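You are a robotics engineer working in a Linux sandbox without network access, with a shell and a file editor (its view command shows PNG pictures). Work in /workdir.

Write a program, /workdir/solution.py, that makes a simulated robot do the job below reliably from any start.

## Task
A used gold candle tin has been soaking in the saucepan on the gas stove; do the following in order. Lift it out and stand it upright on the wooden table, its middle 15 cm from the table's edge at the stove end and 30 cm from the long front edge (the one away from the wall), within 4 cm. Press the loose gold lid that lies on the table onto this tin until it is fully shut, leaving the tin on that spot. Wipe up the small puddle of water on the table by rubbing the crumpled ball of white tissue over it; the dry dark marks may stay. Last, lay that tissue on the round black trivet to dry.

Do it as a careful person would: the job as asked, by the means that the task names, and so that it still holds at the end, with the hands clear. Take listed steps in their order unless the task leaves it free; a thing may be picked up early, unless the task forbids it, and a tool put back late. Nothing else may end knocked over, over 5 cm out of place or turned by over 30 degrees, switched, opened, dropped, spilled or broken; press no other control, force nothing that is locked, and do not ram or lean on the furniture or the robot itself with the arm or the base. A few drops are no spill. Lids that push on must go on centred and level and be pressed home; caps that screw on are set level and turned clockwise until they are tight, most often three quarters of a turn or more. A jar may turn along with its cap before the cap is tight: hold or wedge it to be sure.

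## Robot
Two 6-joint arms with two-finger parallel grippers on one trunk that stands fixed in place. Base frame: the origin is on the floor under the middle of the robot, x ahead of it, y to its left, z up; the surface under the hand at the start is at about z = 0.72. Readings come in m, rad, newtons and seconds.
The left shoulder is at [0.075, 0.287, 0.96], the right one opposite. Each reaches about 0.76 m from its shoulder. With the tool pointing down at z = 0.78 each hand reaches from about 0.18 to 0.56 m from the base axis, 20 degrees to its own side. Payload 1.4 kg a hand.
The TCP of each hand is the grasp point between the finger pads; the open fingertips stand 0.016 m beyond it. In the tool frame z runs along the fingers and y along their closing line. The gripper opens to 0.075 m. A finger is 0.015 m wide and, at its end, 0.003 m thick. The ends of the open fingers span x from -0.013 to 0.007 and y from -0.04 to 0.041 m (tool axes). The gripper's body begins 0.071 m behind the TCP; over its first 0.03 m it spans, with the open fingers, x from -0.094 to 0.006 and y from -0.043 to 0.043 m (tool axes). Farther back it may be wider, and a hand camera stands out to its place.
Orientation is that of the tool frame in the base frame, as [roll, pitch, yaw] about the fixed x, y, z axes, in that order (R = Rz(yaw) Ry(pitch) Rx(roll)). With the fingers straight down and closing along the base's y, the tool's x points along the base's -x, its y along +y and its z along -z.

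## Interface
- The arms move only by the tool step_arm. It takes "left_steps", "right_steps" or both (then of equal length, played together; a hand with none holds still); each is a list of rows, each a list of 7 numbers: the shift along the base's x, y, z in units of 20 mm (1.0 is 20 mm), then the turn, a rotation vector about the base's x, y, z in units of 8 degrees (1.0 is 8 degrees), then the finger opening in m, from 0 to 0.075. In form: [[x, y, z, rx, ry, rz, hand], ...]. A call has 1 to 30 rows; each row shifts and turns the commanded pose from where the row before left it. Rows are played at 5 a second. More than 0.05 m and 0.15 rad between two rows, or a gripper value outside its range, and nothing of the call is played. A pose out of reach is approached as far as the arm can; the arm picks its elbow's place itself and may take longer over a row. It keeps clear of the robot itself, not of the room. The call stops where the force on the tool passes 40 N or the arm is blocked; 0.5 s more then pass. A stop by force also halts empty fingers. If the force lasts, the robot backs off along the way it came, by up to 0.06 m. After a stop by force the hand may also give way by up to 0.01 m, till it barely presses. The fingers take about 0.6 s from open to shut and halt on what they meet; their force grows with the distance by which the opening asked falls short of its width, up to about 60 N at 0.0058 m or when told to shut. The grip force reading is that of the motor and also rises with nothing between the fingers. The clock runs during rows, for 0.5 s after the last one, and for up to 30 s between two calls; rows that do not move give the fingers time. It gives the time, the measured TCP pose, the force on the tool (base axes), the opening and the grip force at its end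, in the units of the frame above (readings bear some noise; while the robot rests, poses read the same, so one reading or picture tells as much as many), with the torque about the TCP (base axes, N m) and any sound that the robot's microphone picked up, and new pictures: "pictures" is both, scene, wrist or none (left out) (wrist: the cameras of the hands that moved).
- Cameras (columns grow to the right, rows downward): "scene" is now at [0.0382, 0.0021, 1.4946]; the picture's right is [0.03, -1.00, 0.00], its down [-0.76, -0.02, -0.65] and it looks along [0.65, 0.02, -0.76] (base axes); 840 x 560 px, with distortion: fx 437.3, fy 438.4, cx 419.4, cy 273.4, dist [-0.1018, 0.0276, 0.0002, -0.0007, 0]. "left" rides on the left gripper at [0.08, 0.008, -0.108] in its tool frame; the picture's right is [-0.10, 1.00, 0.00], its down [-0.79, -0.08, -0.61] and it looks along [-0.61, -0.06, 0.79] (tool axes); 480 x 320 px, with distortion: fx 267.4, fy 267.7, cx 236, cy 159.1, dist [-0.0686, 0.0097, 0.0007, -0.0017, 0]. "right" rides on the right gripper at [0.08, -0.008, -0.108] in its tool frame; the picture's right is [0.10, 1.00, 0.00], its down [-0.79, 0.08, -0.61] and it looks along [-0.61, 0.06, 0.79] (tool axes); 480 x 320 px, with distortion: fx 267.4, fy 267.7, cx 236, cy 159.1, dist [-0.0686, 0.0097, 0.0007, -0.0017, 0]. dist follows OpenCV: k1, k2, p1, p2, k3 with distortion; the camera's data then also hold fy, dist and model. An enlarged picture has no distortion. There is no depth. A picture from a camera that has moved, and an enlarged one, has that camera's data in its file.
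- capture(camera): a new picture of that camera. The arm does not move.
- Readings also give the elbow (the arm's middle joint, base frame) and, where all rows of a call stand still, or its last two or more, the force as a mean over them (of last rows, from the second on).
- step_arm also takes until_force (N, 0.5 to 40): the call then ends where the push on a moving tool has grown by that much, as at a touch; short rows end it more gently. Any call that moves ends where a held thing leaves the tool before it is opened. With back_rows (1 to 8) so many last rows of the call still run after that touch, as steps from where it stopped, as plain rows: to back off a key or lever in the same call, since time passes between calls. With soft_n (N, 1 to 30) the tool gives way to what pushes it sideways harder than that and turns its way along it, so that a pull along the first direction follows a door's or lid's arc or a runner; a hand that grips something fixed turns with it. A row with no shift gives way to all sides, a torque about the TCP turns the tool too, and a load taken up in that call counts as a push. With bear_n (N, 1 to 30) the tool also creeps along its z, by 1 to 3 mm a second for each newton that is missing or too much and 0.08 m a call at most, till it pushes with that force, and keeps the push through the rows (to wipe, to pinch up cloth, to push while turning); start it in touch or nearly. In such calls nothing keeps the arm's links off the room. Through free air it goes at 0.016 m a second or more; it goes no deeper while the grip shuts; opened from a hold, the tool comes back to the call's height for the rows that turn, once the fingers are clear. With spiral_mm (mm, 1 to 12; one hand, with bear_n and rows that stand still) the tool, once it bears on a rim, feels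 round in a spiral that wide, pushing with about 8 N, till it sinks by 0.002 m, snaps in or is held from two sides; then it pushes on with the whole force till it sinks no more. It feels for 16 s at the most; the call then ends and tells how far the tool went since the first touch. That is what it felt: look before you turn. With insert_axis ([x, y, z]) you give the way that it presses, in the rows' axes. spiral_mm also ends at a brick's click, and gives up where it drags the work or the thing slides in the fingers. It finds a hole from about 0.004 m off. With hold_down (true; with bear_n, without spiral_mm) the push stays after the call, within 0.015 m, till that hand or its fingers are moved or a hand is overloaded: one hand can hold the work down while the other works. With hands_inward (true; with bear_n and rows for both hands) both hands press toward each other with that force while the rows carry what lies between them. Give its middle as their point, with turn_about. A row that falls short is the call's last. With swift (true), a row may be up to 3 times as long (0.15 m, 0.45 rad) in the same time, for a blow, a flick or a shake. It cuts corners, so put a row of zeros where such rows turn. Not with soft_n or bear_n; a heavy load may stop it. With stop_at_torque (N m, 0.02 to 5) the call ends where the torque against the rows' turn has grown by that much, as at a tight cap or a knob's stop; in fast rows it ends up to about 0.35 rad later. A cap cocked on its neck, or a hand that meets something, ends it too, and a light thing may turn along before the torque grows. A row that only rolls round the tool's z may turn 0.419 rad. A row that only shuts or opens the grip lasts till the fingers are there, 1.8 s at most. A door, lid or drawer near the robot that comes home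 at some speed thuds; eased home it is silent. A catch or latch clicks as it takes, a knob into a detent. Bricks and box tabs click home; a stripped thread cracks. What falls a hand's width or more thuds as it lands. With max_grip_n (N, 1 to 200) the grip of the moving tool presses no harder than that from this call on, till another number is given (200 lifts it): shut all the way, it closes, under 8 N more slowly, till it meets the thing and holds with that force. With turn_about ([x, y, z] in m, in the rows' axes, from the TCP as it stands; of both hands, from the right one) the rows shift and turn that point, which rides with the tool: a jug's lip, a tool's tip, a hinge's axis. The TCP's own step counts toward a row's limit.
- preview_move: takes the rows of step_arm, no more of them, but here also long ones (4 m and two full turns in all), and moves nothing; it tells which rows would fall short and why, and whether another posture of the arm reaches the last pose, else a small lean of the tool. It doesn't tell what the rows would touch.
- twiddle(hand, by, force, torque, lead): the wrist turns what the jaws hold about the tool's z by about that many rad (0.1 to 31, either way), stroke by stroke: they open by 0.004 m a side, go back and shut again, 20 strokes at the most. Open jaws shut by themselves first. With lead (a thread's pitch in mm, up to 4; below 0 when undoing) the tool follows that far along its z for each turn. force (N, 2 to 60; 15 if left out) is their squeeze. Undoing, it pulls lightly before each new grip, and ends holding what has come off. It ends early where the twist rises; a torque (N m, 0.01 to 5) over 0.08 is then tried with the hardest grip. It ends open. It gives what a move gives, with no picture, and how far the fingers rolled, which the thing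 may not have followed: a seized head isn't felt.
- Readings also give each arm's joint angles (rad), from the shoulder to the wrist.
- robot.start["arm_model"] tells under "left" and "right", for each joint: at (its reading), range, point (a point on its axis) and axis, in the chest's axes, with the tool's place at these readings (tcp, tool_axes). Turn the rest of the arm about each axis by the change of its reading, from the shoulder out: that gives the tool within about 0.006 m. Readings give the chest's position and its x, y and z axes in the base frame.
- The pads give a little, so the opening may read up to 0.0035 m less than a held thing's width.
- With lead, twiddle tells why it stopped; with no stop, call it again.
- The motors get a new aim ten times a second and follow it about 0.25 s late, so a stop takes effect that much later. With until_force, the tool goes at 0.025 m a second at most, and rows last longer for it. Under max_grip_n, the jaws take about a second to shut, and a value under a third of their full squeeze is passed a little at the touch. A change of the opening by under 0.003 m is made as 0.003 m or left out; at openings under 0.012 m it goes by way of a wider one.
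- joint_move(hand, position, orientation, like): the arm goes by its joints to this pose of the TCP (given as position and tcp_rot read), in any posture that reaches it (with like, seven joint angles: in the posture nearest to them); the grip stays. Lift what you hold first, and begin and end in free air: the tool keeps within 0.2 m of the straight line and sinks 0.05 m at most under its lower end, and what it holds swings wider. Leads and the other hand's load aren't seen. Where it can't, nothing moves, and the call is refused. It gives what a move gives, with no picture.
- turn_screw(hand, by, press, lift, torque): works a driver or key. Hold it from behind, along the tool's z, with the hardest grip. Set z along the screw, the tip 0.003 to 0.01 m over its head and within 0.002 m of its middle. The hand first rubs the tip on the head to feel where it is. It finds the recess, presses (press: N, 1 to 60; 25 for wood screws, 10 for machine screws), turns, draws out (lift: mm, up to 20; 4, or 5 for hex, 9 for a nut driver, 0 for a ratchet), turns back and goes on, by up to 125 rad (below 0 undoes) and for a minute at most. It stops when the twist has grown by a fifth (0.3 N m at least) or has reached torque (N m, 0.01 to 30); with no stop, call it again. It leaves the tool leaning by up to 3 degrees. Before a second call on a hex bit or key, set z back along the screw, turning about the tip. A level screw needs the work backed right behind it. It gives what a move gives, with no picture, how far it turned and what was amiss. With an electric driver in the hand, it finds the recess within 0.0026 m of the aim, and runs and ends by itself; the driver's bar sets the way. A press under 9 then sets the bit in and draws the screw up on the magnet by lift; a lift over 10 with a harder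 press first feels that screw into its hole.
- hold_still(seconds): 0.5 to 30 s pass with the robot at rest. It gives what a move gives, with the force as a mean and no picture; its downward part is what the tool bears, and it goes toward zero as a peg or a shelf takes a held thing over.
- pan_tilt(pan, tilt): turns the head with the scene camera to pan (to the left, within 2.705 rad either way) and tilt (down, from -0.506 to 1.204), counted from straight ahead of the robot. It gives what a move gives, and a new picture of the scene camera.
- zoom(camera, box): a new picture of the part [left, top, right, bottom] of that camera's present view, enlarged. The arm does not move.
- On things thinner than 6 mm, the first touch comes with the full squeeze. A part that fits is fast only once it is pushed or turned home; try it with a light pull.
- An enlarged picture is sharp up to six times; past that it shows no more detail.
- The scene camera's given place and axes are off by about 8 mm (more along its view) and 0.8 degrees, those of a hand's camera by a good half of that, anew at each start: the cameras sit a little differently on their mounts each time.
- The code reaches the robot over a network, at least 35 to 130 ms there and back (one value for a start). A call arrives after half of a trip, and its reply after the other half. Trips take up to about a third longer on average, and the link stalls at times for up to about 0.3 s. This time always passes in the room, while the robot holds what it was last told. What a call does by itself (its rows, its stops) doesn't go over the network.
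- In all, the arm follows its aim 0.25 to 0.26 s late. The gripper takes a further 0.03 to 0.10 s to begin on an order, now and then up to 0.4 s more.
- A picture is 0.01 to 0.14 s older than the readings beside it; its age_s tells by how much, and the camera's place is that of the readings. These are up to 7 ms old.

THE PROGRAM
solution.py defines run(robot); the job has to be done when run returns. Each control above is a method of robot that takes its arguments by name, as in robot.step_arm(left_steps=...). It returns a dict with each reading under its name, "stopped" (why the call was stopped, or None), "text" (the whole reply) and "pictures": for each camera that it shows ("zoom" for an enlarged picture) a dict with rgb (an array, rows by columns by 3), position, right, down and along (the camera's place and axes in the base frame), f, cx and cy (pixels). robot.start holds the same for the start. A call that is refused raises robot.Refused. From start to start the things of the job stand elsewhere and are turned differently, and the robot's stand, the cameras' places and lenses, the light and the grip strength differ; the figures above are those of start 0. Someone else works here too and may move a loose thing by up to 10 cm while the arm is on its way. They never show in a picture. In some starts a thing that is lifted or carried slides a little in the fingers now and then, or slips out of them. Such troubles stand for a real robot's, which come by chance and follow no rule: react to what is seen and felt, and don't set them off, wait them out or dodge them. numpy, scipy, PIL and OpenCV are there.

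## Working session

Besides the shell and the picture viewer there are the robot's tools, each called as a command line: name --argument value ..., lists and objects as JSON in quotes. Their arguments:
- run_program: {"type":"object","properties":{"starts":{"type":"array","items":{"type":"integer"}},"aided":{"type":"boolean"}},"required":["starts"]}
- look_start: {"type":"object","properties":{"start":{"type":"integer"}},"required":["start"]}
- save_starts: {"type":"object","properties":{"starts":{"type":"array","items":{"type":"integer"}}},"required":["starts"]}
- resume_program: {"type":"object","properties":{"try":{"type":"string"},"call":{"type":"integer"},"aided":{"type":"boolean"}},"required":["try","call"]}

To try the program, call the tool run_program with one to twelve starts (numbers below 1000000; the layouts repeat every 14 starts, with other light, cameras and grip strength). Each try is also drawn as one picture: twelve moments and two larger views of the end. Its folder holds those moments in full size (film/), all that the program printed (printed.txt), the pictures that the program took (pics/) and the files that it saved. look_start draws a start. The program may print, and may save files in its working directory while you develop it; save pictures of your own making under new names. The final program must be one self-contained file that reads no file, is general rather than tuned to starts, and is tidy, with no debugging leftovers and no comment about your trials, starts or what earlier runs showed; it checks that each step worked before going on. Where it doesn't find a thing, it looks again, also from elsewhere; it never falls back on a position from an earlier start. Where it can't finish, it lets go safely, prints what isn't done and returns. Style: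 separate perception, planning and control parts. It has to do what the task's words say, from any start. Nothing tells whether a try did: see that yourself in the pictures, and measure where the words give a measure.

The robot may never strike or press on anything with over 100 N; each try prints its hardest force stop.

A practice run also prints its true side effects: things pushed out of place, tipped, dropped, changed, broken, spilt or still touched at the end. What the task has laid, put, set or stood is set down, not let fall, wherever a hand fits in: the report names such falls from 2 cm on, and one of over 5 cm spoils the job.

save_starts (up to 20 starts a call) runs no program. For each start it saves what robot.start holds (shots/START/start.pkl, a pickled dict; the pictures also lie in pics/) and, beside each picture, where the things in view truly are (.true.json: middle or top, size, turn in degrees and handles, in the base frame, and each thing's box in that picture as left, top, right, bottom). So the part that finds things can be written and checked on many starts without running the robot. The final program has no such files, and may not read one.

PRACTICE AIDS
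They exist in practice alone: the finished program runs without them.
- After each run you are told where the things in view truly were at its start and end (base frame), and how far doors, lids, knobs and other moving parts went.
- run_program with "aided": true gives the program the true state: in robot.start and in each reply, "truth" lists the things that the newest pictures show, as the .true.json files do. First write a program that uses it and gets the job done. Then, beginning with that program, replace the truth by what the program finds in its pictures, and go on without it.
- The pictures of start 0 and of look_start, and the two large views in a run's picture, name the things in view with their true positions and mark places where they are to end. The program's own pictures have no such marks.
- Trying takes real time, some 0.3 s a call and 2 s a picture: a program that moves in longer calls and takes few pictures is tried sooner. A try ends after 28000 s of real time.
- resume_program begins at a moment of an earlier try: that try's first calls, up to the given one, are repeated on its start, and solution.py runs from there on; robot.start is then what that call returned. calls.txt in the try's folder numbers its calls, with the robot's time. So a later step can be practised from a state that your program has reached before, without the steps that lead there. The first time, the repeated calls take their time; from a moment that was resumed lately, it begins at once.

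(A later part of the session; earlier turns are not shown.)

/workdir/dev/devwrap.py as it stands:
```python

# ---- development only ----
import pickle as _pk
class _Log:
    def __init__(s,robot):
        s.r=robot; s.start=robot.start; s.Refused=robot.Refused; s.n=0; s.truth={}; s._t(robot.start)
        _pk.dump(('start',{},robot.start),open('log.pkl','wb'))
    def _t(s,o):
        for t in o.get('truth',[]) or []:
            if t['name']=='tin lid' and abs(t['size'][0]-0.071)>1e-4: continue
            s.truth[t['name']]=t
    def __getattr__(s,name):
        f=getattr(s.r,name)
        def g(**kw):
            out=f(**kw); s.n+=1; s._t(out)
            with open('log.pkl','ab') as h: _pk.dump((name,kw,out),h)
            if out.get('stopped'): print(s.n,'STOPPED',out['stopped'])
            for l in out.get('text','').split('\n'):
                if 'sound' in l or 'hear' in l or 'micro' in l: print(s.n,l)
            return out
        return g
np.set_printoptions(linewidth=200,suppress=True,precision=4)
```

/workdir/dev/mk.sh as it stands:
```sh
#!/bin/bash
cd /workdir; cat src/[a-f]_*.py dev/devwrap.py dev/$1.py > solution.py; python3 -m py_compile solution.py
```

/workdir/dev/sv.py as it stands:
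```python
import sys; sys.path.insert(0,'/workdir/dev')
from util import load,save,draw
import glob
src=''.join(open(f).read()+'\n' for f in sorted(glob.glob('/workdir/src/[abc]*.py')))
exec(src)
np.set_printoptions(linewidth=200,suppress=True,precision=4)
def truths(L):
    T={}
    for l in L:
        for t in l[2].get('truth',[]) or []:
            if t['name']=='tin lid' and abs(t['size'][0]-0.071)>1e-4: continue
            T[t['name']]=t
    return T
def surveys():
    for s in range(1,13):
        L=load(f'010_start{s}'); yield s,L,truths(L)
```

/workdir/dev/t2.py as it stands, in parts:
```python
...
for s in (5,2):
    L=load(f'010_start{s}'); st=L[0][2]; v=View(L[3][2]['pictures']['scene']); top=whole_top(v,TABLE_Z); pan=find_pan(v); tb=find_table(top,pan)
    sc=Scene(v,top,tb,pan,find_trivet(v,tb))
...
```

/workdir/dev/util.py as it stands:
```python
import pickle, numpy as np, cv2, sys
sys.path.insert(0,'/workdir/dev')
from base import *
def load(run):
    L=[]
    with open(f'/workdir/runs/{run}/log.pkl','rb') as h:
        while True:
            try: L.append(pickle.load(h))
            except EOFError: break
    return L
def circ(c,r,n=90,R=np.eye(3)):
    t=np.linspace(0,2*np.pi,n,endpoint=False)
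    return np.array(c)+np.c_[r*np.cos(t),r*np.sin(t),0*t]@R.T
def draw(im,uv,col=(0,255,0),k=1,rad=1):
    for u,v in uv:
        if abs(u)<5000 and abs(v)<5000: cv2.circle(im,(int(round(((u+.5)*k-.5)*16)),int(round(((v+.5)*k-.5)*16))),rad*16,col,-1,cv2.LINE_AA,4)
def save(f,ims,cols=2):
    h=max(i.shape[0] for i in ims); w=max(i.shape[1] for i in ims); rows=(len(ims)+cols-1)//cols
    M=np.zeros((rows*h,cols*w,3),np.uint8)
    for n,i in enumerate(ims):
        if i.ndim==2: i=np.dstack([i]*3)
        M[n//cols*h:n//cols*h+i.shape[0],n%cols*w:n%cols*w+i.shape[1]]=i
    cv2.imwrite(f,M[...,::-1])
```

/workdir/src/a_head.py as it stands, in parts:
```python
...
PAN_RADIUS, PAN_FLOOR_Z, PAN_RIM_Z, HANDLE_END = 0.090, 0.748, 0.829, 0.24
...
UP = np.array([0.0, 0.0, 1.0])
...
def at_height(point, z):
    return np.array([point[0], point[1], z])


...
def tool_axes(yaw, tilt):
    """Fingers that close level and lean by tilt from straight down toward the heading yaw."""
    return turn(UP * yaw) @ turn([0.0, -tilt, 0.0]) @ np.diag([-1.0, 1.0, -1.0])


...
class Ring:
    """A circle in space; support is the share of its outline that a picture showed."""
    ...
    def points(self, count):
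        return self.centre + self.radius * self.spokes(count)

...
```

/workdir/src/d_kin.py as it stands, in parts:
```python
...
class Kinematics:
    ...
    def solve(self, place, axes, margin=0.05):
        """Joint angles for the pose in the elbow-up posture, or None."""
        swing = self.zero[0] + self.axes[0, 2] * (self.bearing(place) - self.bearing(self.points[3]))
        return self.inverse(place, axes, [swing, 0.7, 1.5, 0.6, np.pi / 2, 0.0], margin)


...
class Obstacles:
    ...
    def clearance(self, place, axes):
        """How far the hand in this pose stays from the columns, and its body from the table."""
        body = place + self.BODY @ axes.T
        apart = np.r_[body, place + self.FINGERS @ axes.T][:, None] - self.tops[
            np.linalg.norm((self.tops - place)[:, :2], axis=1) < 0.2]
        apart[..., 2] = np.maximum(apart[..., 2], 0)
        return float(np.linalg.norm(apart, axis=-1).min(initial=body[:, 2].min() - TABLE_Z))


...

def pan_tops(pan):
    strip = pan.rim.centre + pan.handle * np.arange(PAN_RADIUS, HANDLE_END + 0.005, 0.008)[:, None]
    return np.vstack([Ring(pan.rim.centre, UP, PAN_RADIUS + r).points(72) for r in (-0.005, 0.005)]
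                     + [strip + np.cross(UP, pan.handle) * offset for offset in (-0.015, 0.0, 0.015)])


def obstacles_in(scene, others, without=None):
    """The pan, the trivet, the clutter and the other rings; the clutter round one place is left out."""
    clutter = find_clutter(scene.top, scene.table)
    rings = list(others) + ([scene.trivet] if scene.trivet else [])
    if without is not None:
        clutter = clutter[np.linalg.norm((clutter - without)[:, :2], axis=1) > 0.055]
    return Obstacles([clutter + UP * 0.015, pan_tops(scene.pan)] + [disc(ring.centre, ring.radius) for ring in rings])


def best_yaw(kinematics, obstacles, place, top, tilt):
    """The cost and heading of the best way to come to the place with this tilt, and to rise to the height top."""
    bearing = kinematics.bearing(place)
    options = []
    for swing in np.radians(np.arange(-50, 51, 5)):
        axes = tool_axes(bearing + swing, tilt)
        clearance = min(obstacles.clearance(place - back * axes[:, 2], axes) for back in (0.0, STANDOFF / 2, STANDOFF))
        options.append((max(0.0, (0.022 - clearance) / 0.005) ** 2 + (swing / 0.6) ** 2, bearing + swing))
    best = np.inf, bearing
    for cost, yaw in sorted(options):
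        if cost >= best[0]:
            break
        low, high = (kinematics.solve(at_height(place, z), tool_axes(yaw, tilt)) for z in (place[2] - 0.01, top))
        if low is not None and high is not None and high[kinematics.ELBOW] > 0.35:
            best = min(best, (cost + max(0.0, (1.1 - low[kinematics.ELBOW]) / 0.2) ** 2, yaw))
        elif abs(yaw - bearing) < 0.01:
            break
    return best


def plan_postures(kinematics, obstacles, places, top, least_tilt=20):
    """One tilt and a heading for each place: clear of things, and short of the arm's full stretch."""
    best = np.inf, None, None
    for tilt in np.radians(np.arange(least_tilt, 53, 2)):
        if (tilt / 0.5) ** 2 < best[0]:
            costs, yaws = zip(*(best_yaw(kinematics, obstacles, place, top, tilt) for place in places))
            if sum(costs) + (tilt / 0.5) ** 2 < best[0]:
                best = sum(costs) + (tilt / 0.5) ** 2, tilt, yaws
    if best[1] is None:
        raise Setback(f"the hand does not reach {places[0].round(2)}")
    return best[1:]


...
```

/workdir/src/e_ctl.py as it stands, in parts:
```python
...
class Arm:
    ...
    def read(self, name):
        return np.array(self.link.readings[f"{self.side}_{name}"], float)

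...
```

View /workdir/dev/a.png

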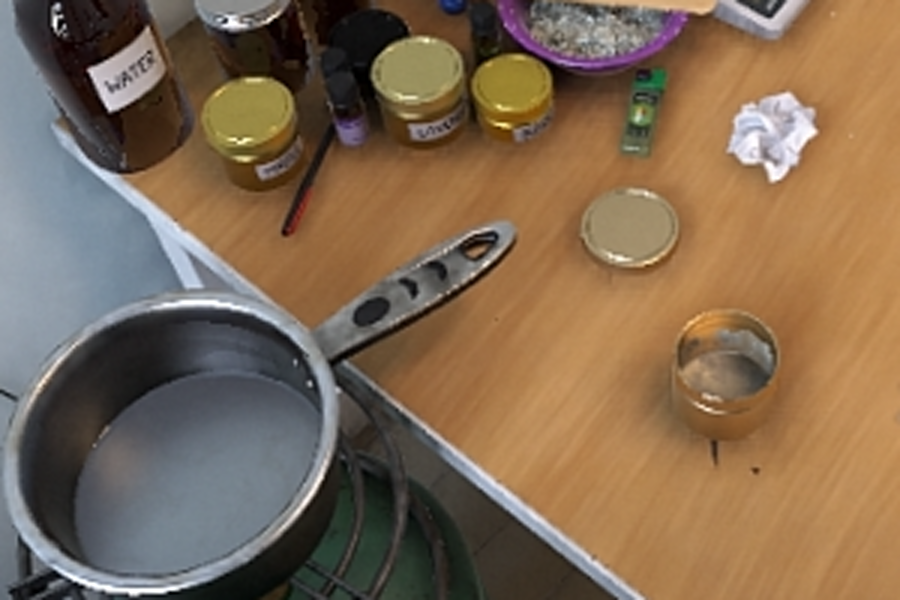

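```bash
cd /workdir && python3 - <<'E'
p='src/d_kin.py'; s=open(p).read()
a=s.index('def pan_tops'); b=s.index('def obstacles_in')
s=s[:a]+'''def pan_tops(pan):
    reaches = np.arange(HANDLE_END, PAN_RADIUS, -0.008)[:, None]
    half_width = np.minimum(0.014, 0.5 * (HANDLE_END - reaches)) * np.cross(UP, pan.handle)
    return np.vstack([Ring(pan.rim.centre, UP, PAN_RADIUS + r).points(72) for r in (-0.005, 0.005)]
                     + [pan.rim.centre + pan.handle * reaches + side * half_width for side in (-1, 0, 1)])


'''+s[b:]
s=s.replace("(0.022 - clearance) / 0.005","(0.022 - clearance) / 0.006").replace("(tilt / 0.5) ** 2","(tilt / 0.4) ** 2")
s=s.replace("for swing in np.radians(np.arange(-50, 51, 5)):\n        axes","if kinematics.solve(at_height(place, top), tool_axes(bearing, tilt)) is None:\n        return np.inf, bearing\n    for swing in np.radians(np.arange(-50, 51, 5)):\n        axes")
s=s.replace('''    options = []
    if kinematics.solve(at_height(place, top), tool_axes(bearing, tilt)) is None:
        return np.inf, bearing
''','''    if kinematics.solve(at_height(place, top), tool_axes(bearing, tilt)) is None:
        return np.inf, bearing
    options = []
''')
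s=s.replace('''        elif abs(yaw - bearing) < 0.01:
            break
''','')
s=s.replace("np.linalg.norm((self.tops - place)[:, :2], axis=1) < 0.2]","np.linalg.norm((self.tops - place)[:, :2], axis=1) < 0.19]")
open(p,'w').write(s)
E
dev/mk.sh j1; cd dev; sed -i 's/d=lambda p:.*/d=lambda p:np.degrees(np.r_[p[0],p[1]]).round()/' t_plan.py; python3 t_plan.py
```

```text
1 [ 26.  -5. -41.] [44. 53. 30.] [50. 16.] [ 0.684  -0.1214  0.73  ] 37 free [[0.4, -0.12], [0.37, -0.19]] [[0.39, -0.23], [0.45, -0.22]] 7 4.2
2 [ 26.  -9. -45.] [32. 53. 35.] [44. 10.] [ 0.6483 -0.1422  0.73  ] 37 free [[0.37, -0.09], [0.35, -0.15]] [[0.63, -0.54], [0.39, -0.22]] 8 5.5
3 [ 34. -15. -45.] [40. 53. 23.] [48. 11.] [ 0.6924 -0.182   0.73  ] 37 free [[0.39, -0.16], [0.37, -0.24]] [[0.4, -0.28], [0.39, -0.22]] 6 5.1
4 [ 28. -13. -47.] [34. 55. 21.] [46. 12.] [ 0.6719 -0.1742  0.73  ] 39 free [[0.42, -0.2], [0.39, -0.16]] [[0.4, -0.32], [0.46, -0.3]] 5 4.8
5 [ 26. -12. -45.] [34. 56. 23.] [46. 13.] [ 0.6609 -0.1559  0.73  ] 38 free [[0.38, -0.11], [0.36, -0.17]] [[0.39, -0.23], [0.63, -0.54]] 6 4.6
6 [ 26. -13. -47.] [26. 30. 22.] [44. 12.] [ 0.6547 -0.1696  0.73  ] 38 free [[0.4, -0.17], [0.36, -0.12]] [[0.4, -0.27], [0.46, -0.26]] 8 4.1
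7 [ 26.  -9. -46.] [34. 51. 23.] [46. 13.] [ 0.6643 -0.1582  0.73  ] 41 free [[0.4, -0.17], [0.38, -0.11]] [[0.4, -0.27], [0.46, -0.26]] 6 4.4
8 [ 26. -11. -47.] [32. 52. 34.] [44. 14.] [ 0.6488 -0.156   0.73  ] 37 free [[0.36, -0.12], [0.34, -0.19]] [[0.62, -0.57], [0.39, -0.23]] 8 4.3
9 [ 26.  -9. -44.] [36. 52. 24.] [48. 14.] [ 0.6682 -0.1465  0.73  ] 37 free [[0.4, -0.12], [0.37, -0.19]] [[0.63, -0.54], [0.4, -0.25]] 7 4.9
10 [ 26. -11. -44.] [36. 51. 23.] [48. 13.] [ 0.6743 -0.1535  0.73  ] 38 free [[0.41, -0.14], [0.38, -0.2]] [[0.4, -0.27], [0.42, -0.34]] 6 4.6
11 [ 26. -12. -46.] [30. 52. 23.] [44. 13.] [ 0.6503 -0.1587  0.73  ] 37 free [[0.37, -0.14], [0.35, -0.2]] [[0.62, -0.57], [0.39, -0.23]] 9 4.5
12 [ 26.  -6. -41.] [42. 54. 30.] [48. 16.] [ 0.6735 -0.1205  0.73  ] 36 free [[0.38, -0.11], [0.36, -0.17]] [[0.38, -0.2], [0.45, -0.2]] 8 4.3
```

run_program --starts '[15,16,17,20]' --aided true

```text
start 15: the program ran to its end; ended at 377 s after 245 calls; force stops 0; side effects: none; picture: runs/023_start15/film.png
truly, at the start (base frame, m): used tin middle [0.424, 0.269, 0.775], turned -45.0 degrees; table middle top [0.636, -0.141, 0.72], turned -45.0 degrees; crumpled tissue middle [0.694, -0.121, 0.729], its own corners [[0.648, -0.115, 0.726], [0.698, -0.155, 0.72], [0.734, -0.123, 0.72], [0.691, -0.089, 0.721]], 61% lying open; trivet top [0.574, -0.397, 0.738], turned -117.0 degrees; saucepan middle [0.467, 0.212, 0.785], turned -57.0 degrees; tin lid middle [0.615, -0.007, 0.726], turned -45.0 degrees; trivet middle [0.574, -0.397, 0.729], turned -117.0 degrees; gas knob middle [0.308, 0.248, 0.644], turned to -0.0 degrees (shut 0.0, open -120.0); lighter middle [0.725, -0.027, 0.726], turned -15.0 degrees
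truly, at the end (base frame, m): used tin middle [0.494, -0.052, 0.747], turned -64.0 degrees; table middle top [0.636, -0.141, 0.72], turned -45.0 degrees; crumpled tissue middle [0.694, -0.121, 0.729], its own corners [[0.648, -0.115, 0.726], [0.698, -0.155, 0.72], [0.734, -0.123, 0.72], [0.691, -0.089, 0.721]], 61% lying open; trivet top [0.574, -0.397, 0.738], turned -117.0 degrees; saucepan middle [0.467, 0.212, 0.785], turned -57.0 degrees; gas knob middle [0.308, 0.248, 0.644], turned to -0.0 degrees (shut 0.0, open -120.0); trivet middle [0.574, -0.397, 0.729], turned -117.0 degrees
truly, parts that move: gas knob turns from 0 (shut) to -120 (open) degrees: -0 at the start, -0 to -0 on the way, -0 at the end; lighter button slides from 0 (shut) to 4 (open) mm: -0 at the start, -0 to -0 on the way, -0 at the end
 [22.7 -0.8 33.6]
132 t=206   sight lid [ 0.6347 -0.0004  0.7236] [2.7 0.4] sup 0.72 moved [ 1.2 -1.1  0.7] tool [20.7  1.9 24.1]
134 t=207   sight lid [0.6347 0.0008 0.7232] [2.7 0.4] sup 0.71 moved [-0.1  1.1 -0.3] tool [10.  -0.9 22.9]
138 t=212   sight lid [0.6362 0.0013 0.7513] [2.6 0.2] sup 0.42 moved [1.5 1.2 1.3] tool [ 0.6  0.5 10. ]
143 t=219   sight lid [ 0.4962 -0.0485  0.8162] [-1.1  0.4] sup 0.19 moved [-2.5 -2.4  1.1] tool [ 2.  -0.3  6.8]
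143 t=219 Setback: the lid is not where the right hand expects it
164 t=254 tin tin [ 0.4959 -0.0522  0.774 ] 0.92 spot [ 0.487  -0.0581  0.72  ] off 0.0107
166 t=256 plan [52.     57.806  29.6257] [0.6404 0.006  0.732 ]
169 t=266   sight lid [0.6436 0.0127 0.7196] [2.7 0.3] sup 0.82 moved [0.3 1.1 0.5] tool [ 4.3  2.9 87.9]
171 t=269   sight lid [0.6443 0.0092 0.7248] [2.6 0.4] sup 0.74 moved [ 0.7 -3.4  5.2] tool [21.2 -1.9 27.9]
173 t=270   sight lid [0.6462 0.0063 0.7248] [2.5 0.4] sup 0.72 moved [ 2.  -2.9  0. ] tool [18.8 -0.5 22.2]
178 t=277   sight lid [0.6406 0.0021 0.7468] [3.7 0.7] sup 0.41 moved [-1.8 -2.   1.7] tool [0.5 0.5 6.8]
183 t=283   sight lid [ 0.4928 -0.0388  0.811 ] [4.7 4.2] sup 0.21 moved [-6.3  7.5 -2.5] tool [ 3.6 10.1  6.9]
183 t=283 Setback: the lid is not where the right hand expects it
202 t=315 tin tin [ 0.4959 -0.0522  0.774 ] 0.92 spot [ 0.487  -0.0581  0.72  ] off 0.0107
204 t=317 plan [52.     57.8643 29.6269] [0.6502 0.0119 0.732 ]
207 t=328   sight lid [0.655  0.0154 0.72  ] [2.7 0.4] sup 0.8 moved [ 1.6 -3.1  0.4] tool [ 5.8  0.7 85. ]
209 t=330   sight lid [0.6497 0.0106 0.729 ] [2.3 0.4] sup 0.74 moved [-5.3 -4.8  9. ] tool [27.2  4.1 23.6]
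211 t=332   sight lid [0.6561 0.012  0.7274] [2.3 0.3] sup 0.58 moved [ 6.4  1.3 -1.6] tool [ 9.2 -4.2 25.4]
213 t=333   sight lid [0.6522 0.0098 0.7286] [2.2 0.5] sup 0.72 moved [-3.9 -2.2  1.2] tool [26.6  5.1 21.8]
215 t=334   sight lid [0.6557 0.0115 0.7275] [2.3 0.4] sup 0.57 moved [ 3.5  1.7 -1.1] tool [ 9.  -2.8 25. ]
217 t=335   sight lid [0.6523 0.0106 0.7289] [2.3 0.4] sup 0.63 moved [-3.4 -0.9  1.4] tool [17.8  3.1 19.2]
221 t=341   sight lid [0.6568 0.0128 0.7647] [1.4 0.4] sup 0.44 moved [3.  2.4 3.7] tool [ 3.2  0.4 13.7]
226 t=348   sight lid [ 0.4975 -0.0519  0.8191] [-2.3 -3.1] sup 0.16 moved [-2.6 -2.9  3. ] tool [ 3.1 -0.9  9. ]
226 t=348 Setback: the lid is not where the right hand expects it
245 t=376 tin tin [ 0.4959 -0.0522  0.774 ] 0.92 spot [ 0.487  -0.0581  0.72  ] off 0.0107
245 t=376 end False False

start 16: the program ran to its end; ended at 128 s after 86 calls; force stops 0; side effects: none; picture: runs/023_start16/film.png
truly, at the start (base frame, m): used tin middle [0.389, 0.233, 0.775], turned -45.0 degrees; table middle top [0.601, -0.177, 0.72], turned -45.0 degrees; crumpled tissue middle [0.658, -0.157, 0.729], its own corners [[0.613, -0.15, 0.726], [0.663, -0.19, 0.72], [0.699, -0.158, 0.72], [0.656, -0.124, 0.721]], 61% lying open; trivet top [0.583, -0.315, 0.738], turned 44.0 degrees; saucepan middle [0.431, 0.176, 0.785], turned -57.0 degrees; gas knob middle [0.272, 0.213, 0.644], turned to -0.0 degrees (shut 0.0, open -120.0); pen cap middle [0.623, 0.198, 0.724], turned -108.0 degrees; tin lid middle [0.58, -0.042, 0.726], turned -45.0 degrees; tin lid middle [0.677, 0.226, 0.769], turned -47.0 degrees; bottle cap middle [0.692, 0.158, 0.772], turned -37.0 degrees; fineliner pen middle [0.66, 0.187, 0.724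], turned -108.0 degrees; candle tin middle [0.677, 0.226, 0.747], turned -47.0 degrees; oil bottle middle [0.692, 0.158, 0.749], turned -37.0 degrees; trivet middle [0.583, -0.315, 0.729], turned 44.0 degrees; tin lid middle [0.704, 0.103, 0.769], turned -51.0 degrees; bottle cap middle [0.716, 0.165, 0.772], turned 75.0 degrees
truly, at the end (base frame, m): used tin middle [0.435, -0.096, 0.747], turned -85.0 degrees; table middle top [0.601, -0.177, 0.72], turned -45.0 degrees; crumpled tissue middle [0.658, -0.157, 0.729], its own corners [[0.613, -0.15, 0.726], [0.663, -0.19, 0.72], [0.699, -0.158, 0.72], [0.656, -0.124, 0.721]], 61% lying open; trivet top [0.583, -0.315, 0.738], turned 44.0 degrees; saucepan middle [0.431, 0.176, 0.785], turned -57.0 degrees
truly, parts that move: gas knob turns from 0 (shut) to -120 (open) degrees: -0 at the start, -0 to -0 on the way, -0 at the end; notebook cover turns from 0 (shut) to 178 (open) degrees: -0 at the start, -0 to -0 on the way, -0 at the end; scale power button slides from 0 (shut) to 1 (open) mm: -0 at the start, -0 to -0 on the way, -0 at the end; scale tare button slides from 0 (shut) to 1 (open) mm: -0 at the start, -0 to -0 on the way, -0 at the end; scale light button slides from 0 (shut) to 1 (open) mm: -0 at the start, -0 to -0 on the way, -0 at the end; lighter button slides from 0 (shut) to 4 (open) mm: -0 at the start, -0 to -0 on the way, -0 at the end
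4 t=8 tin tin [0.3922 0.2432 0.802 ] 0.94 spot [ 0.4486 -0.0834  0.72  ] off 0.3314
4 t=8 plan [ 28.      -4.7024 -44.6096]
7 t=16 calib left True [ 0.4 -6.9 -1.5]
11 t=22   sight tin [0.3858 0.2393 0.7872] [ 3.6 -2.1] sup 0.93 moved [ -6.4  -3.9 -14.8] tool [ 9.5 -3.8 93.7]
13 t=24   sight tin [0.3881 0.2381 0.7924] [ 3.8 -2.3] sup 0.85 moved [ 2.3 -1.2  5.2] tool [10.  -0.5 32.5]
15 t=25   sight tin [0.3887 0.2378 0.7929] [ 3.8 -2.2] sup 0.88 moved [ 0.6 -0.2  0.5] tool [ 8.6  0.8 23.3]
19 t=31   sight tin [0.3927 0.2361 0.9186] [ 3.7 -3.1] sup 0.83 moved [ 3.  -0.6 -2.6] tool [-10.   -0.3  -5.6]
22 t=37   sight tin [ 0.4406 -0.0867  0.7933] [ 2.1 -4.5] sup 0.74 moved [-0.1  0.   0.1] tool [-10.   -0.3  -5.8]
34 t=57 tin tin [ 0.4396 -0.0863  0.774 ] 0.92 spot [ 0.4486 -0.0834  0.72  ] off 0.0095
36 t=58 plan [36.     52.0744 34.3717] [ 0.5849 -0.0317  0.732 ]
39 t=65 calib right True [-0.5 -4.7  3.2]
43 t=72   sight lid [ 0.5826 -0.0342  0.735 ] [-0.9 -2. ] sup 0.94 moved [-2.4 -2.5  3. ] tool [-2.6 -2.1 79.2]
45 t=74   sight lid [ 0.5807 -0.0332  0.7343] [-1.  -2.1] sup 0.92 moved [-1.8  1.  -0.8] tool [21.3  4.3 36.6]
47 t=75   sight lid [ 0.5802 -0.0333  0.7347] [-0.9 -2.3] sup 0.86 moved [-0.5 -0.1  0.4] tool [ 8.8 -0.4 22.7]
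51 t=80   sight lid [ 0.5786 -0.0335  0.7643] [-1.3 -2.1] sup 0.54 moved [-1.2 -0.2  0.5] tool [0.  0.8 9.4]
55 t=85   seat 0.042 rim [ 0.4354 -0.087   0.7758] [-1.3 -2.5] 0.69 held [0.0001 0.0012 0.0095] [-33.3   0.8] 0.48
57 t=86   seat 0.022 rim [ 0.4365 -0.0891  0.7766] [-1.2 -2.5] 0.52 held [0.0002 0.0009 0.0093] [-33.5   0.6] 0.48
61 t=90     hover est [-0.1  0.6  3.8] true [0. 0. 4.] tilt 0 lean 0.2 sup 0.48
63 t=92   sight lid [ 0.4357 -0.0884  0.7795] [-1.1 -2.5] sup 0.6 moved [ 0.2  0.1 -0. ] tool [0.1 0.9 9.4]
63 t=92     down est [-0.2  1.1 -9.1] true [ 0.  0. -9.] tilt 0 lean 0.1 sup 0.6
67 t=96   sight lid [ 0.4371 -0.0862  0.7791] [-0.8 -2.1] sup 0.95 moved [ 1.4  2.2 -0.4] tool [30.5  0.6 47.3]
67 t=96 released [0.0022 0.0021 0.0025] 0.5922367808187319 0.9453058958379184
78 t=115 press 8 [ 0.4362 -0.0878  0.7934] [1.9 2.5 8.9] 0.0
79 t=116 press 14 [ 0.4361 -0.0887  0.7922] [-1.6 -0.3 14. ] 0.0
80 heard: snap
80 t=117 press 20 [ 0.435  -0.0885  0.7903] [ 2.4  1.4 19.9] 0.0
86 t=128 tin lidded tin [ 0.4393 -0.0856  0.776 ] 0.96 spot [ 0.4486 -0.0834  0.72  ] off 0.0096
86 t=128 end True False snap

start 17: the program ran to its end; ended at 342 s after 229 calls; force stops 0; side effects: none; picture: runs/023_start17/film.png
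truly, at the start (base frame, m): used tin middle [0.424, 0.198, 0.775], turned -45.0 degrees; table middle top [0.636, -0.212, 0.72], turned -45.0 degrees; crumpled tissue middle [0.694, -0.192, 0.729], its own corners [[0.649, -0.185, 0.726], [0.698, -0.225, 0.72], [0.734, -0.193, 0.72], [0.691, -0.159, 0.721]], 61% lying open; trivet top [0.608, -0.387, 0.738], turned 22.0 degrees; saucepan middle [0.467, 0.141, 0.785], turned -57.0 degrees; tin lid middle [0.615, -0.078, 0.726], turned -45.0 degrees; gas knob middle [0.308, 0.178, 0.644], turned to -0.0 degrees (shut 0.0, open -120.0)
truly, at the end (base frame, m): used tin middle [0.504, -0.113, 0.747], turned -59.0 degrees; table middle top [0.636, -0.212, 0.72], turned -45.0 degrees; crumpled tissue middle [0.694, -0.192, 0.729], its own corners [[0.649, -0.185, 0.726], [0.698, -0.225, 0.72], [0.734, -0.193, 0.72], [0.691, -0.159, 0.721]], 61% lying open; trivet top [0.608, -0.387, 0.738], turned 22.0 degrees; saucepan middle [0.467, 0.141, 0.785], turned -57.0 degrees
truly, parts that move: gas knob turns from 0 (shut) to -120 (open) degrees: -0 at the start, -0 to -0 on the way, -0 at the end; lighter button slides from 0 (shut) to 4 (open) mm: -0 at the start, -0 to -0 on the way, -0 at the end
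8  1.3] sup 0.67 moved [ 0.8 -0.5  2.1] tool [ 9.3 -2.6 20.8]
132 t=199   sight lid [ 0.6365 -0.0583  0.7437] [-4.8  1.3] sup 0.67 moved [ 0.9 -3.  -0.4] tool [12.7 -1.8 21.8]
134 t=200   sight lid [ 0.6367 -0.0583  0.7434] [-4.8  1.3] sup 0.71 moved [ 0.2 -0.  -0.3] tool [10.1 -0.6 22.7]
138 t=205   sight lid [ 0.6375 -0.0554  0.7704] [-5.2  1.2] sup 0.42 moved [ 0.5  2.4 -0.3] tool [-0.1  0.7 11. ]
142 t=211   sight lid [ 0.5142 -0.0989  0.8348] [0.1 0.1] sup 0.28 moved [-1.9 -1.8  0.7] tool [1.2 0.  8.7]
142 t=211 Setback: the lid is not where the right hand expects it
158 t=235 tin tin [ 0.5099 -0.1068  0.774 ] 0.93 spot [ 0.4979 -0.121   0.72  ] off 0.0185
160 t=237 plan [48.     52.2785 28.2472] [ 0.6381 -0.0633  0.732 ]
163 t=247   sight lid [ 0.6444 -0.0549  0.7388] [-4.5  1.9] sup 0.87 moved [-0.1  0.3 -0.2] tool [ 3.1  0.4 84.9]
165 t=250   sight lid [ 0.6415 -0.0527  0.7417] [-4.5  1.5] sup 0.72 moved [-2.9  2.2  2.8] tool [22.3  3.4 31.4]
167 t=251   sight lid [ 0.641  -0.0514  0.7424] [-4.7  1.3] sup 0.7 moved [-0.4  1.3  0.8] tool [12.9  0.8 23.4]
171 t=256   sight lid [ 0.6399 -0.056   0.7666] [-4.1  1.5] sup 0.42 moved [ 0.1 -3.5  0.8] tool [0.2 0.4 8.5]
175 t=262   sight lid [ 0.5155 -0.0991  0.8361] [-0.3 -0.4] sup 0.26 moved [-1.6 -1.4  0.6] tool [ 1.2 -0.1  6.6]
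175 t=262 Setback: the lid is not where the right hand expects it
190 t=285 tin tin [ 0.5099 -0.1068  0.774 ] 0.93 spot [ 0.4979 -0.121   0.72  ] off 0.0185
192 t=287 plan [44.     47.2608 28.2474] [ 0.644 -0.061  0.732]
195 t=297   sight lid [ 0.6518 -0.0561  0.74  ] [-4.4  1.9] sup 0.86 moved [ 1.6 -3.4  1.2] tool [-2.4 -3.2 83.7]
197 t=300   sight lid [ 0.6477 -0.0507  0.7415] [-4.5  1.5] sup 0.72 moved [-4.1  5.4  1.5] tool [16.7  5.9 33.4]
199 t=301   sight lid [ 0.6471 -0.0494  0.7425] [-4.6  1.3] sup 0.65 moved [-0.6  1.3  1. ] tool [10.1  2.3 22.3]
201 t=302   sight lid [ 0.648  -0.0487  0.7441] [-5.   1.1] sup 0.61 moved [0.9 0.7 1.6] tool [ 6.8 -2.3 21.5]
203 t=304   sight lid [ 0.6476 -0.0505  0.744 ] [-4.7  1.2] sup 0.64 moved [-0.4 -1.8 -0.1] tool [12.7 -0.2 21.4]
207 t=309   sight lid [ 0.6462 -0.0498  0.7723] [-4.9  1. ] sup 0.4 moved [-1.9 -0.2 -0.5] tool [1.5 0.7 8.7]
211 t=314   sight lid [ 0.5054 -0.1087  0.8356] [0.4 1.7] sup 0.23 moved [-10.9  -6.2   2.6] tool [ 8.8  0.4 -1.9]
211 t=314 Setback: the lid is not where the right hand expects it
229 t=341 tin tin [ 0.5099 -0.1068  0.774 ] 0.93 spot [ 0.4979 -0.121   0.72  ] off 0.0185
229 t=341 end False False

start 20: the program ran to its end; ended at 128 s after 84 calls; force stops 0; side effects: none; picture: runs/023_start20/film.png
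truly, at the start (base frame, m): used tin middle [0.389, 0.233, 0.775], turned -45.0 degrees; table middle top [0.601, -0.177, 0.72], turned -45.0 degrees; crumpled tissue middle [0.658, -0.157, 0.729], its own corners [[0.613, -0.15, 0.726], [0.663, -0.19, 0.72], [0.699, -0.158, 0.72], [0.656, -0.124, 0.721]], 61% lying open; trivet top [0.527, -0.438, 0.738], turned -136.0 degrees; saucepan middle [0.431, 0.176, 0.785], turned -57.0 degrees; gas knob middle [0.272, 0.213, 0.644], turned to -0.0 degrees (shut 0.0, open -120.0); tin lid middle [0.58, -0.042, 0.726], turned -45.0 degrees; trivet middle [0.527, -0.438, 0.729], turned -136.0 degrees; lighter middle [0.69, -0.062, 0.726], turned -15.0 degrees; pen cap middle [0.623, 0.198, 0.724], turned -108.0 degrees
truly, at the end (base frame, m): used tin middle [0.455, -0.099, 0.747], turned -82.0 degrees; table middle top [0.601, -0.177, 0.72], turned -45.0 degrees; crumpled tissue middle [0.658, -0.157, 0.729], its own corners [[0.613, -0.15, 0.726], [0.663, -0.19, 0.72], [0.699, -0.158, 0.72], [0.656, -0.124, 0.721]], 61% lying open; trivet top [0.527, -0.438, 0.738], turned -136.0 degrees; saucepan middle [0.431, 0.176, 0.785], turned -57.0 degrees; trivet middle [0.527, -0.438, 0.729], turned -136.0 degrees; gas knob middle [0.272, 0.213, 0.644], turned to -0.0 degrees (shut 0.0, open -120.0)
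truly, parts that move: gas knob turns from 0 (shut) to -120 (open) degrees: -0 at the start, -0 to -0 on the way, -0 at the end; lighter button slides from 0 (shut) to 4 (open) mm: -0 at the start, -0 to -0 on the way, -0 at the end
4 t=8 tin tin [0.3895 0.2319 0.802 ] 0.95 spot [ 0.445  -0.0969  0.72  ] off 0.3335
4 t=8 plan [ 28.      -6.6732 -45.8677]
7 t=17 calib left True [-6.1 -3.8  5.4]
11 t=23   sight tin [0.3925 0.227  0.8047] [-2.6  5.4] sup 0.94 moved [ 2.9 -5.   2.7] tool [-7.9 -5.1 82.2]
13 t=25   sight tin [0.3902 0.2264 0.8054] [-2.1  5.7] sup 0.84 moved [-2.2 -0.6  0.7] tool [22.  -1.3 34.6]
15 t=27   sight tin [0.3893 0.2274 0.8056] [-1.9  5.5] sup 0.86 moved [-0.9  1.   0.2] tool [ 9.3  0.4 22.4]
19 t=33   sight tin [0.3887 0.2297 0.922 ] [-2.1  5.5] sup 0.79 moved [-0.9  1.   0. ] tool [-6.9 -0.1 -8.5]
22 t=39   sight tin [ 0.4485 -0.101   0.8113] [1.7 5.7] sup 0.75 moved [-0.3  0.2 -0.1] tool [-6.5 -0.1 -8.6]
36 t=61 tin tin [ 0.4575 -0.1017  0.774 ] 0.92 spot [ 0.445  -0.0969  0.72  ] off 0.0134
38 t=62 plan [34.     56.0569 21.5081] [ 0.5823 -0.0446  0.732 ]
41 t=69 calib right True [2.4 2.5 6.6]
45 t=75   sight lid [ 0.5803 -0.0431  0.7196] [2.5 1.4] sup 0.93 moved [ -2.    1.5 -12.4] tool [ 4.4  3.  95.3]
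47 t=77   sight lid [ 0.582  -0.0409  0.7223] [2.4 1.5] sup 0.89 moved [1.7 2.2 2.7] tool [12.2 -0.3 35.3]
49 t=78   sight lid [ 0.5825 -0.0406  0.7229] [2.3 1.5] sup 0.84 moved [0.4 0.3 0.7] tool [ 9.8  1.1 24. ]
53 t=83   sight lid [ 0.5804 -0.0405  0.7494] [2.2 1.8] sup 0.51 moved [-1.3  0.8  0.7] tool [-1.2  0.4  9.7]
58 t=90   seat 0.042 rim [ 0.4564 -0.1038  0.763 ] [1.9 1.7] 0.84 held [0.0013 0.0017 0.0068] [-32.    1.1] 0.33
60 t=91   seat 0.022 rim [ 0.4583 -0.1049  0.7645] [1.9 1.8] 0.58 held [-0.0011  0.0007  0.0097] [-31.8   0.7] 0.49
62 t=93     hover est [0.4 1.1 5.3] true [0. 0. 6.] tilt 1 lean 0.1 sup 0.49
64 t=95   sight lid [ 0.4574 -0.1035  0.7675] [2.3 1.7] sup 0.49 moved [ 0.5  0.2 -0.3] tool [-1.4  0.7 10.2]
64 t=95     down est [-0.5  1.7 -9. ] true [-1.3 -0.6 -8. ] tilt 1 lean 0.4 sup 0.49
68 t=99   sight lid [ 0.4562 -0.1048  0.7657] [2.6 2.3] sup 0.91 moved [-1.2 -1.3 -1.8] tool [28.4 -0.6 50.7]
68 t=99 released [-0.0019  0.0009  0.0012] 0.9126892354562396 0.9064987541344275
76 t=115 press 8 [ 0.4541 -0.1057  0.7906] [-1.2 -1.6  8.7] 0.0
77 heard: snap
77 t=116 press 14 [ 0.4535 -0.1055  0.789 ] [ 1.3  0.8 15.4] 0.0
84 t=127 tin lidded tin [ 0.4574 -0.1013  0.776 ] 0.96 spot [ 0.445  -0.0969  0.72  ] off 0.0131
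84 t=127 end True False snap
```

```bash
cd /workdir; head -42 runs/023_start15/printed.txt | cut -c1-150; cd dev; python3 - <<'E'
from sv import *
ims=[]
for r,ns in (('023_start15',(138,143,183)),('023_start17',(138,142)),('023_start20',(58,))):
    L=load(r)
    for n in ns:
        im=cv2.resize(L[n][2]['pictures']['zoom']['rgb'],(520,346),interpolation=cv2.INTER_AREA); cv2.putText(im,f'{r[-2:]}:{n}',(4,16),0,0.55,(0,255,0),1); ims.append(im)
save('a.png',ims,3)
E
```

```text
3 t=5 tin tin [0.426  0.2661 0.802 ] 0.94 spot [ 0.487  -0.0581  0.72  ] off 0.3299
3 t=5 plan [ 26.      -5.2703 -39.9715]
6 t=14 calib left True [-3.2 -2.8  5.3]
10 t=20   sight tin [0.4292 0.2703 0.802 ] [-2.5 -1.8] sup 0.92 moved [3.2 4.2 0. ] tool [-3.2  4.5 85. ]
12 t=22   sight tin [0.4463 0.2606 0.7968] [-1.4 -2.7] sup 0.32 moved [17.1 -9.6 -5.3] tool [ 3.3 -8.2 48.5]
12 t=22 Setback: the tin is not where the left hand expects it
16 t=28 tin tin [0.4546 0.2574 0.802 ] 0.95 spot [ 0.487  -0.0581  0.72  ] off 0.3171
16 t=28 plan [ 30.     -21.1548 -39.9715]
19 t=34   sight tin [0.4577 0.2589 0.8021] [-2.5 -1.8] sup 0.94 moved [-0.  -2.6  0.1] tool [-2.6 -2.6 83.7]
21 t=37   sight tin [0.4569 0.2584 0.8025] [-2.4 -1.9] sup 0.85 moved [-0.7 -0.4  0.4] tool [18.9 -0.1 34.5]
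23 t=38   sight tin [0.4564 0.2581 0.8026] [-2.3 -1.9] sup 0.88 moved [-0.6 -0.3  0. ] tool [ 8.1 -0.1 22. ]
27 t=44   sight tin [0.4562 0.2582 0.9173] [-2.4 -1.9] sup 0.64 moved [-0.2  0.1  0. ] tool [-7.  -0.4 -7. ]
30 t=50   sight tin [ 0.492  -0.0576  0.8107] [-3.  -0.8] sup 0.63 moved [ 0.  -0.1 -0. ] tool [-7.1 -0.5 -6.9]
45 t=73 tin tin [ 0.4959 -0.0522  0.774 ] 0.92 spot [ 0.487  -0.0581  0.72  ] off 0.0106
47 t=75 plan [46.     52.739  29.6283] [ 0.6163 -0.0076  0.732 ]
50 t=82 calib right True [ 5.  -2.3 -9. ]
54 t=89   sight lid [ 0.6183 -0.0033  0.7186] [2.9 0.5] sup 0.9 moved [  2.1   4.3 -13.4] tool [ 6.4  0.8 98.5]
56 t=91   sight lid [ 0.6205 -0.0039  0.7227] [2.8 0.5] sup 0.76 moved [ 2.2 -0.6  4.1] tool [19.3 -3.7 31.1]
58 t=92   sight lid [ 0.6227 -0.0058  0.7232] [2.7 0.4] sup 0.71 moved [ 2.2 -1.9  0.6] tool [10.7 -2.4 21.4]
60 t=94   sight lid [ 0.6229 -0.0061  0.7239] [2.7 0.3] sup 0.72 moved [ 0.1 -0.3  0.7] tool [13.7  0.5 22.6]
64 t=98   sight lid [ 0.6224 -0.005   0.7524] [2.9 0.1] sup 0.37 moved [0.1 1.8 0.2] tool [-0.5  0.6  9.8]
69 t=105   sight lid [ 0.4943 -0.0485  0.813 ] [0.  0.1] sup 0.21 moved [-1.3 -0.8  0.6] tool [0.2 0.5 8.3]
69 t=105 Setback: the lid is not where the right hand expects it
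87 t=133 tin tin [ 0.4959 -0.0522  0.774 ] 0.92 spot [ 0.487  -0.0581  0.72  ] off 0.0107
89 t=135 plan [46.     52.5545 29.6267] [ 0.6216 -0.0071  0.732 ]
92 t=146   sight lid [ 0.6259 -0.0049  0.7192] [2.8 0.6] sup 0.87 moved [ 2.2 -2.1  0.7] tool [ 0.1 -1.9 85.2]
94 t=148   sight lid [ 0.6262 -0.0033  0.723 ] [2.8 0.5] sup 0.74 moved [0.3 1.6 3.8] tool [17.7 -1.  29.4]
96 t=149   sight lid [ 0.6269 -0.0038  0.723 ] [2.8 0.4] sup 0.7 moved [ 0.7 -0.6  0. ] tool [12.6 -0.9 24.1]
100 t=155   sight lid [ 0.6288 -0.0048  0.7524] [2.6 0.1] sup 0.39 moved [ 2.1 -0.4  1.1] tool [ 0.8  0.8 10.2]
105 t=162   sight lid [ 0.4947 -0.0551  0.8165] [-1.4  1.3] sup 0.16 moved [-4.9 -5.3  1.8] tool [ 4.3 -1.4  4. ]
105 t=162 Setback: the lid is not where the right hand expects it
123 t=189 tin tin [ 0.4959 -0.0522  0.774 ] 0.91 spot [ 0.487  -0.0581  0.72  ] off 0.0107
125 t=191 plan [48.     52.5548 29.6269] [ 0.6291 -0.0031  0.732 ]
128 t=202   sight lid [0.632  0.0024 0.7191] [2.9 0.5] sup 0.85 moved [-1.3  3.4 -0.2] tool [ 1.   3.1 86.7]
130 t=204   sight lid [0.6335 0.0008 0.7229] [2.8 0.5] sup 0.76 moved [ 1.5 -1.6  3.8] tool [22.7 -0.8 33.6]
132 t=206   sight lid [ 0.6347 -0.0004  0.7236] [2.7 0.4] sup 0.72 moved [ 1.2 -1.1  0.7] tool [20.7  1.9 24.1]
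134 t=207   sight lid [0.6347 0.0008 0.7232] [2.7 0.4] sup 0.71 moved [-0.1  1.1 -0.3] tool [10.  -0.9 22.9]
138 t=212   sight lid [0.6362 0.0013 0.7513] [2.6 0.2] sup 0.42 moved [1.5 1.2 1.3] tool [ 0.6  0.5 10. ]
143 t=219   sight lid [ 0.4962 -0.0485  0.8162] [-1.1  0.4] sup 0.19 moved [-2.5 -2.4  1.1] tool [ 2.  -0.3  6.8]
143 t=219 Setback: the lid is not where the right hand expects it
164 t=254 tin tin [ 0.4959 -0.0522  0.774 ] 0.92 spot [ 0.487  -0.0581  0.72  ] off 0.0107
166 t=256 plan [52.     57.806  29.6257] [0.6404 0.006  0.732 ]
```

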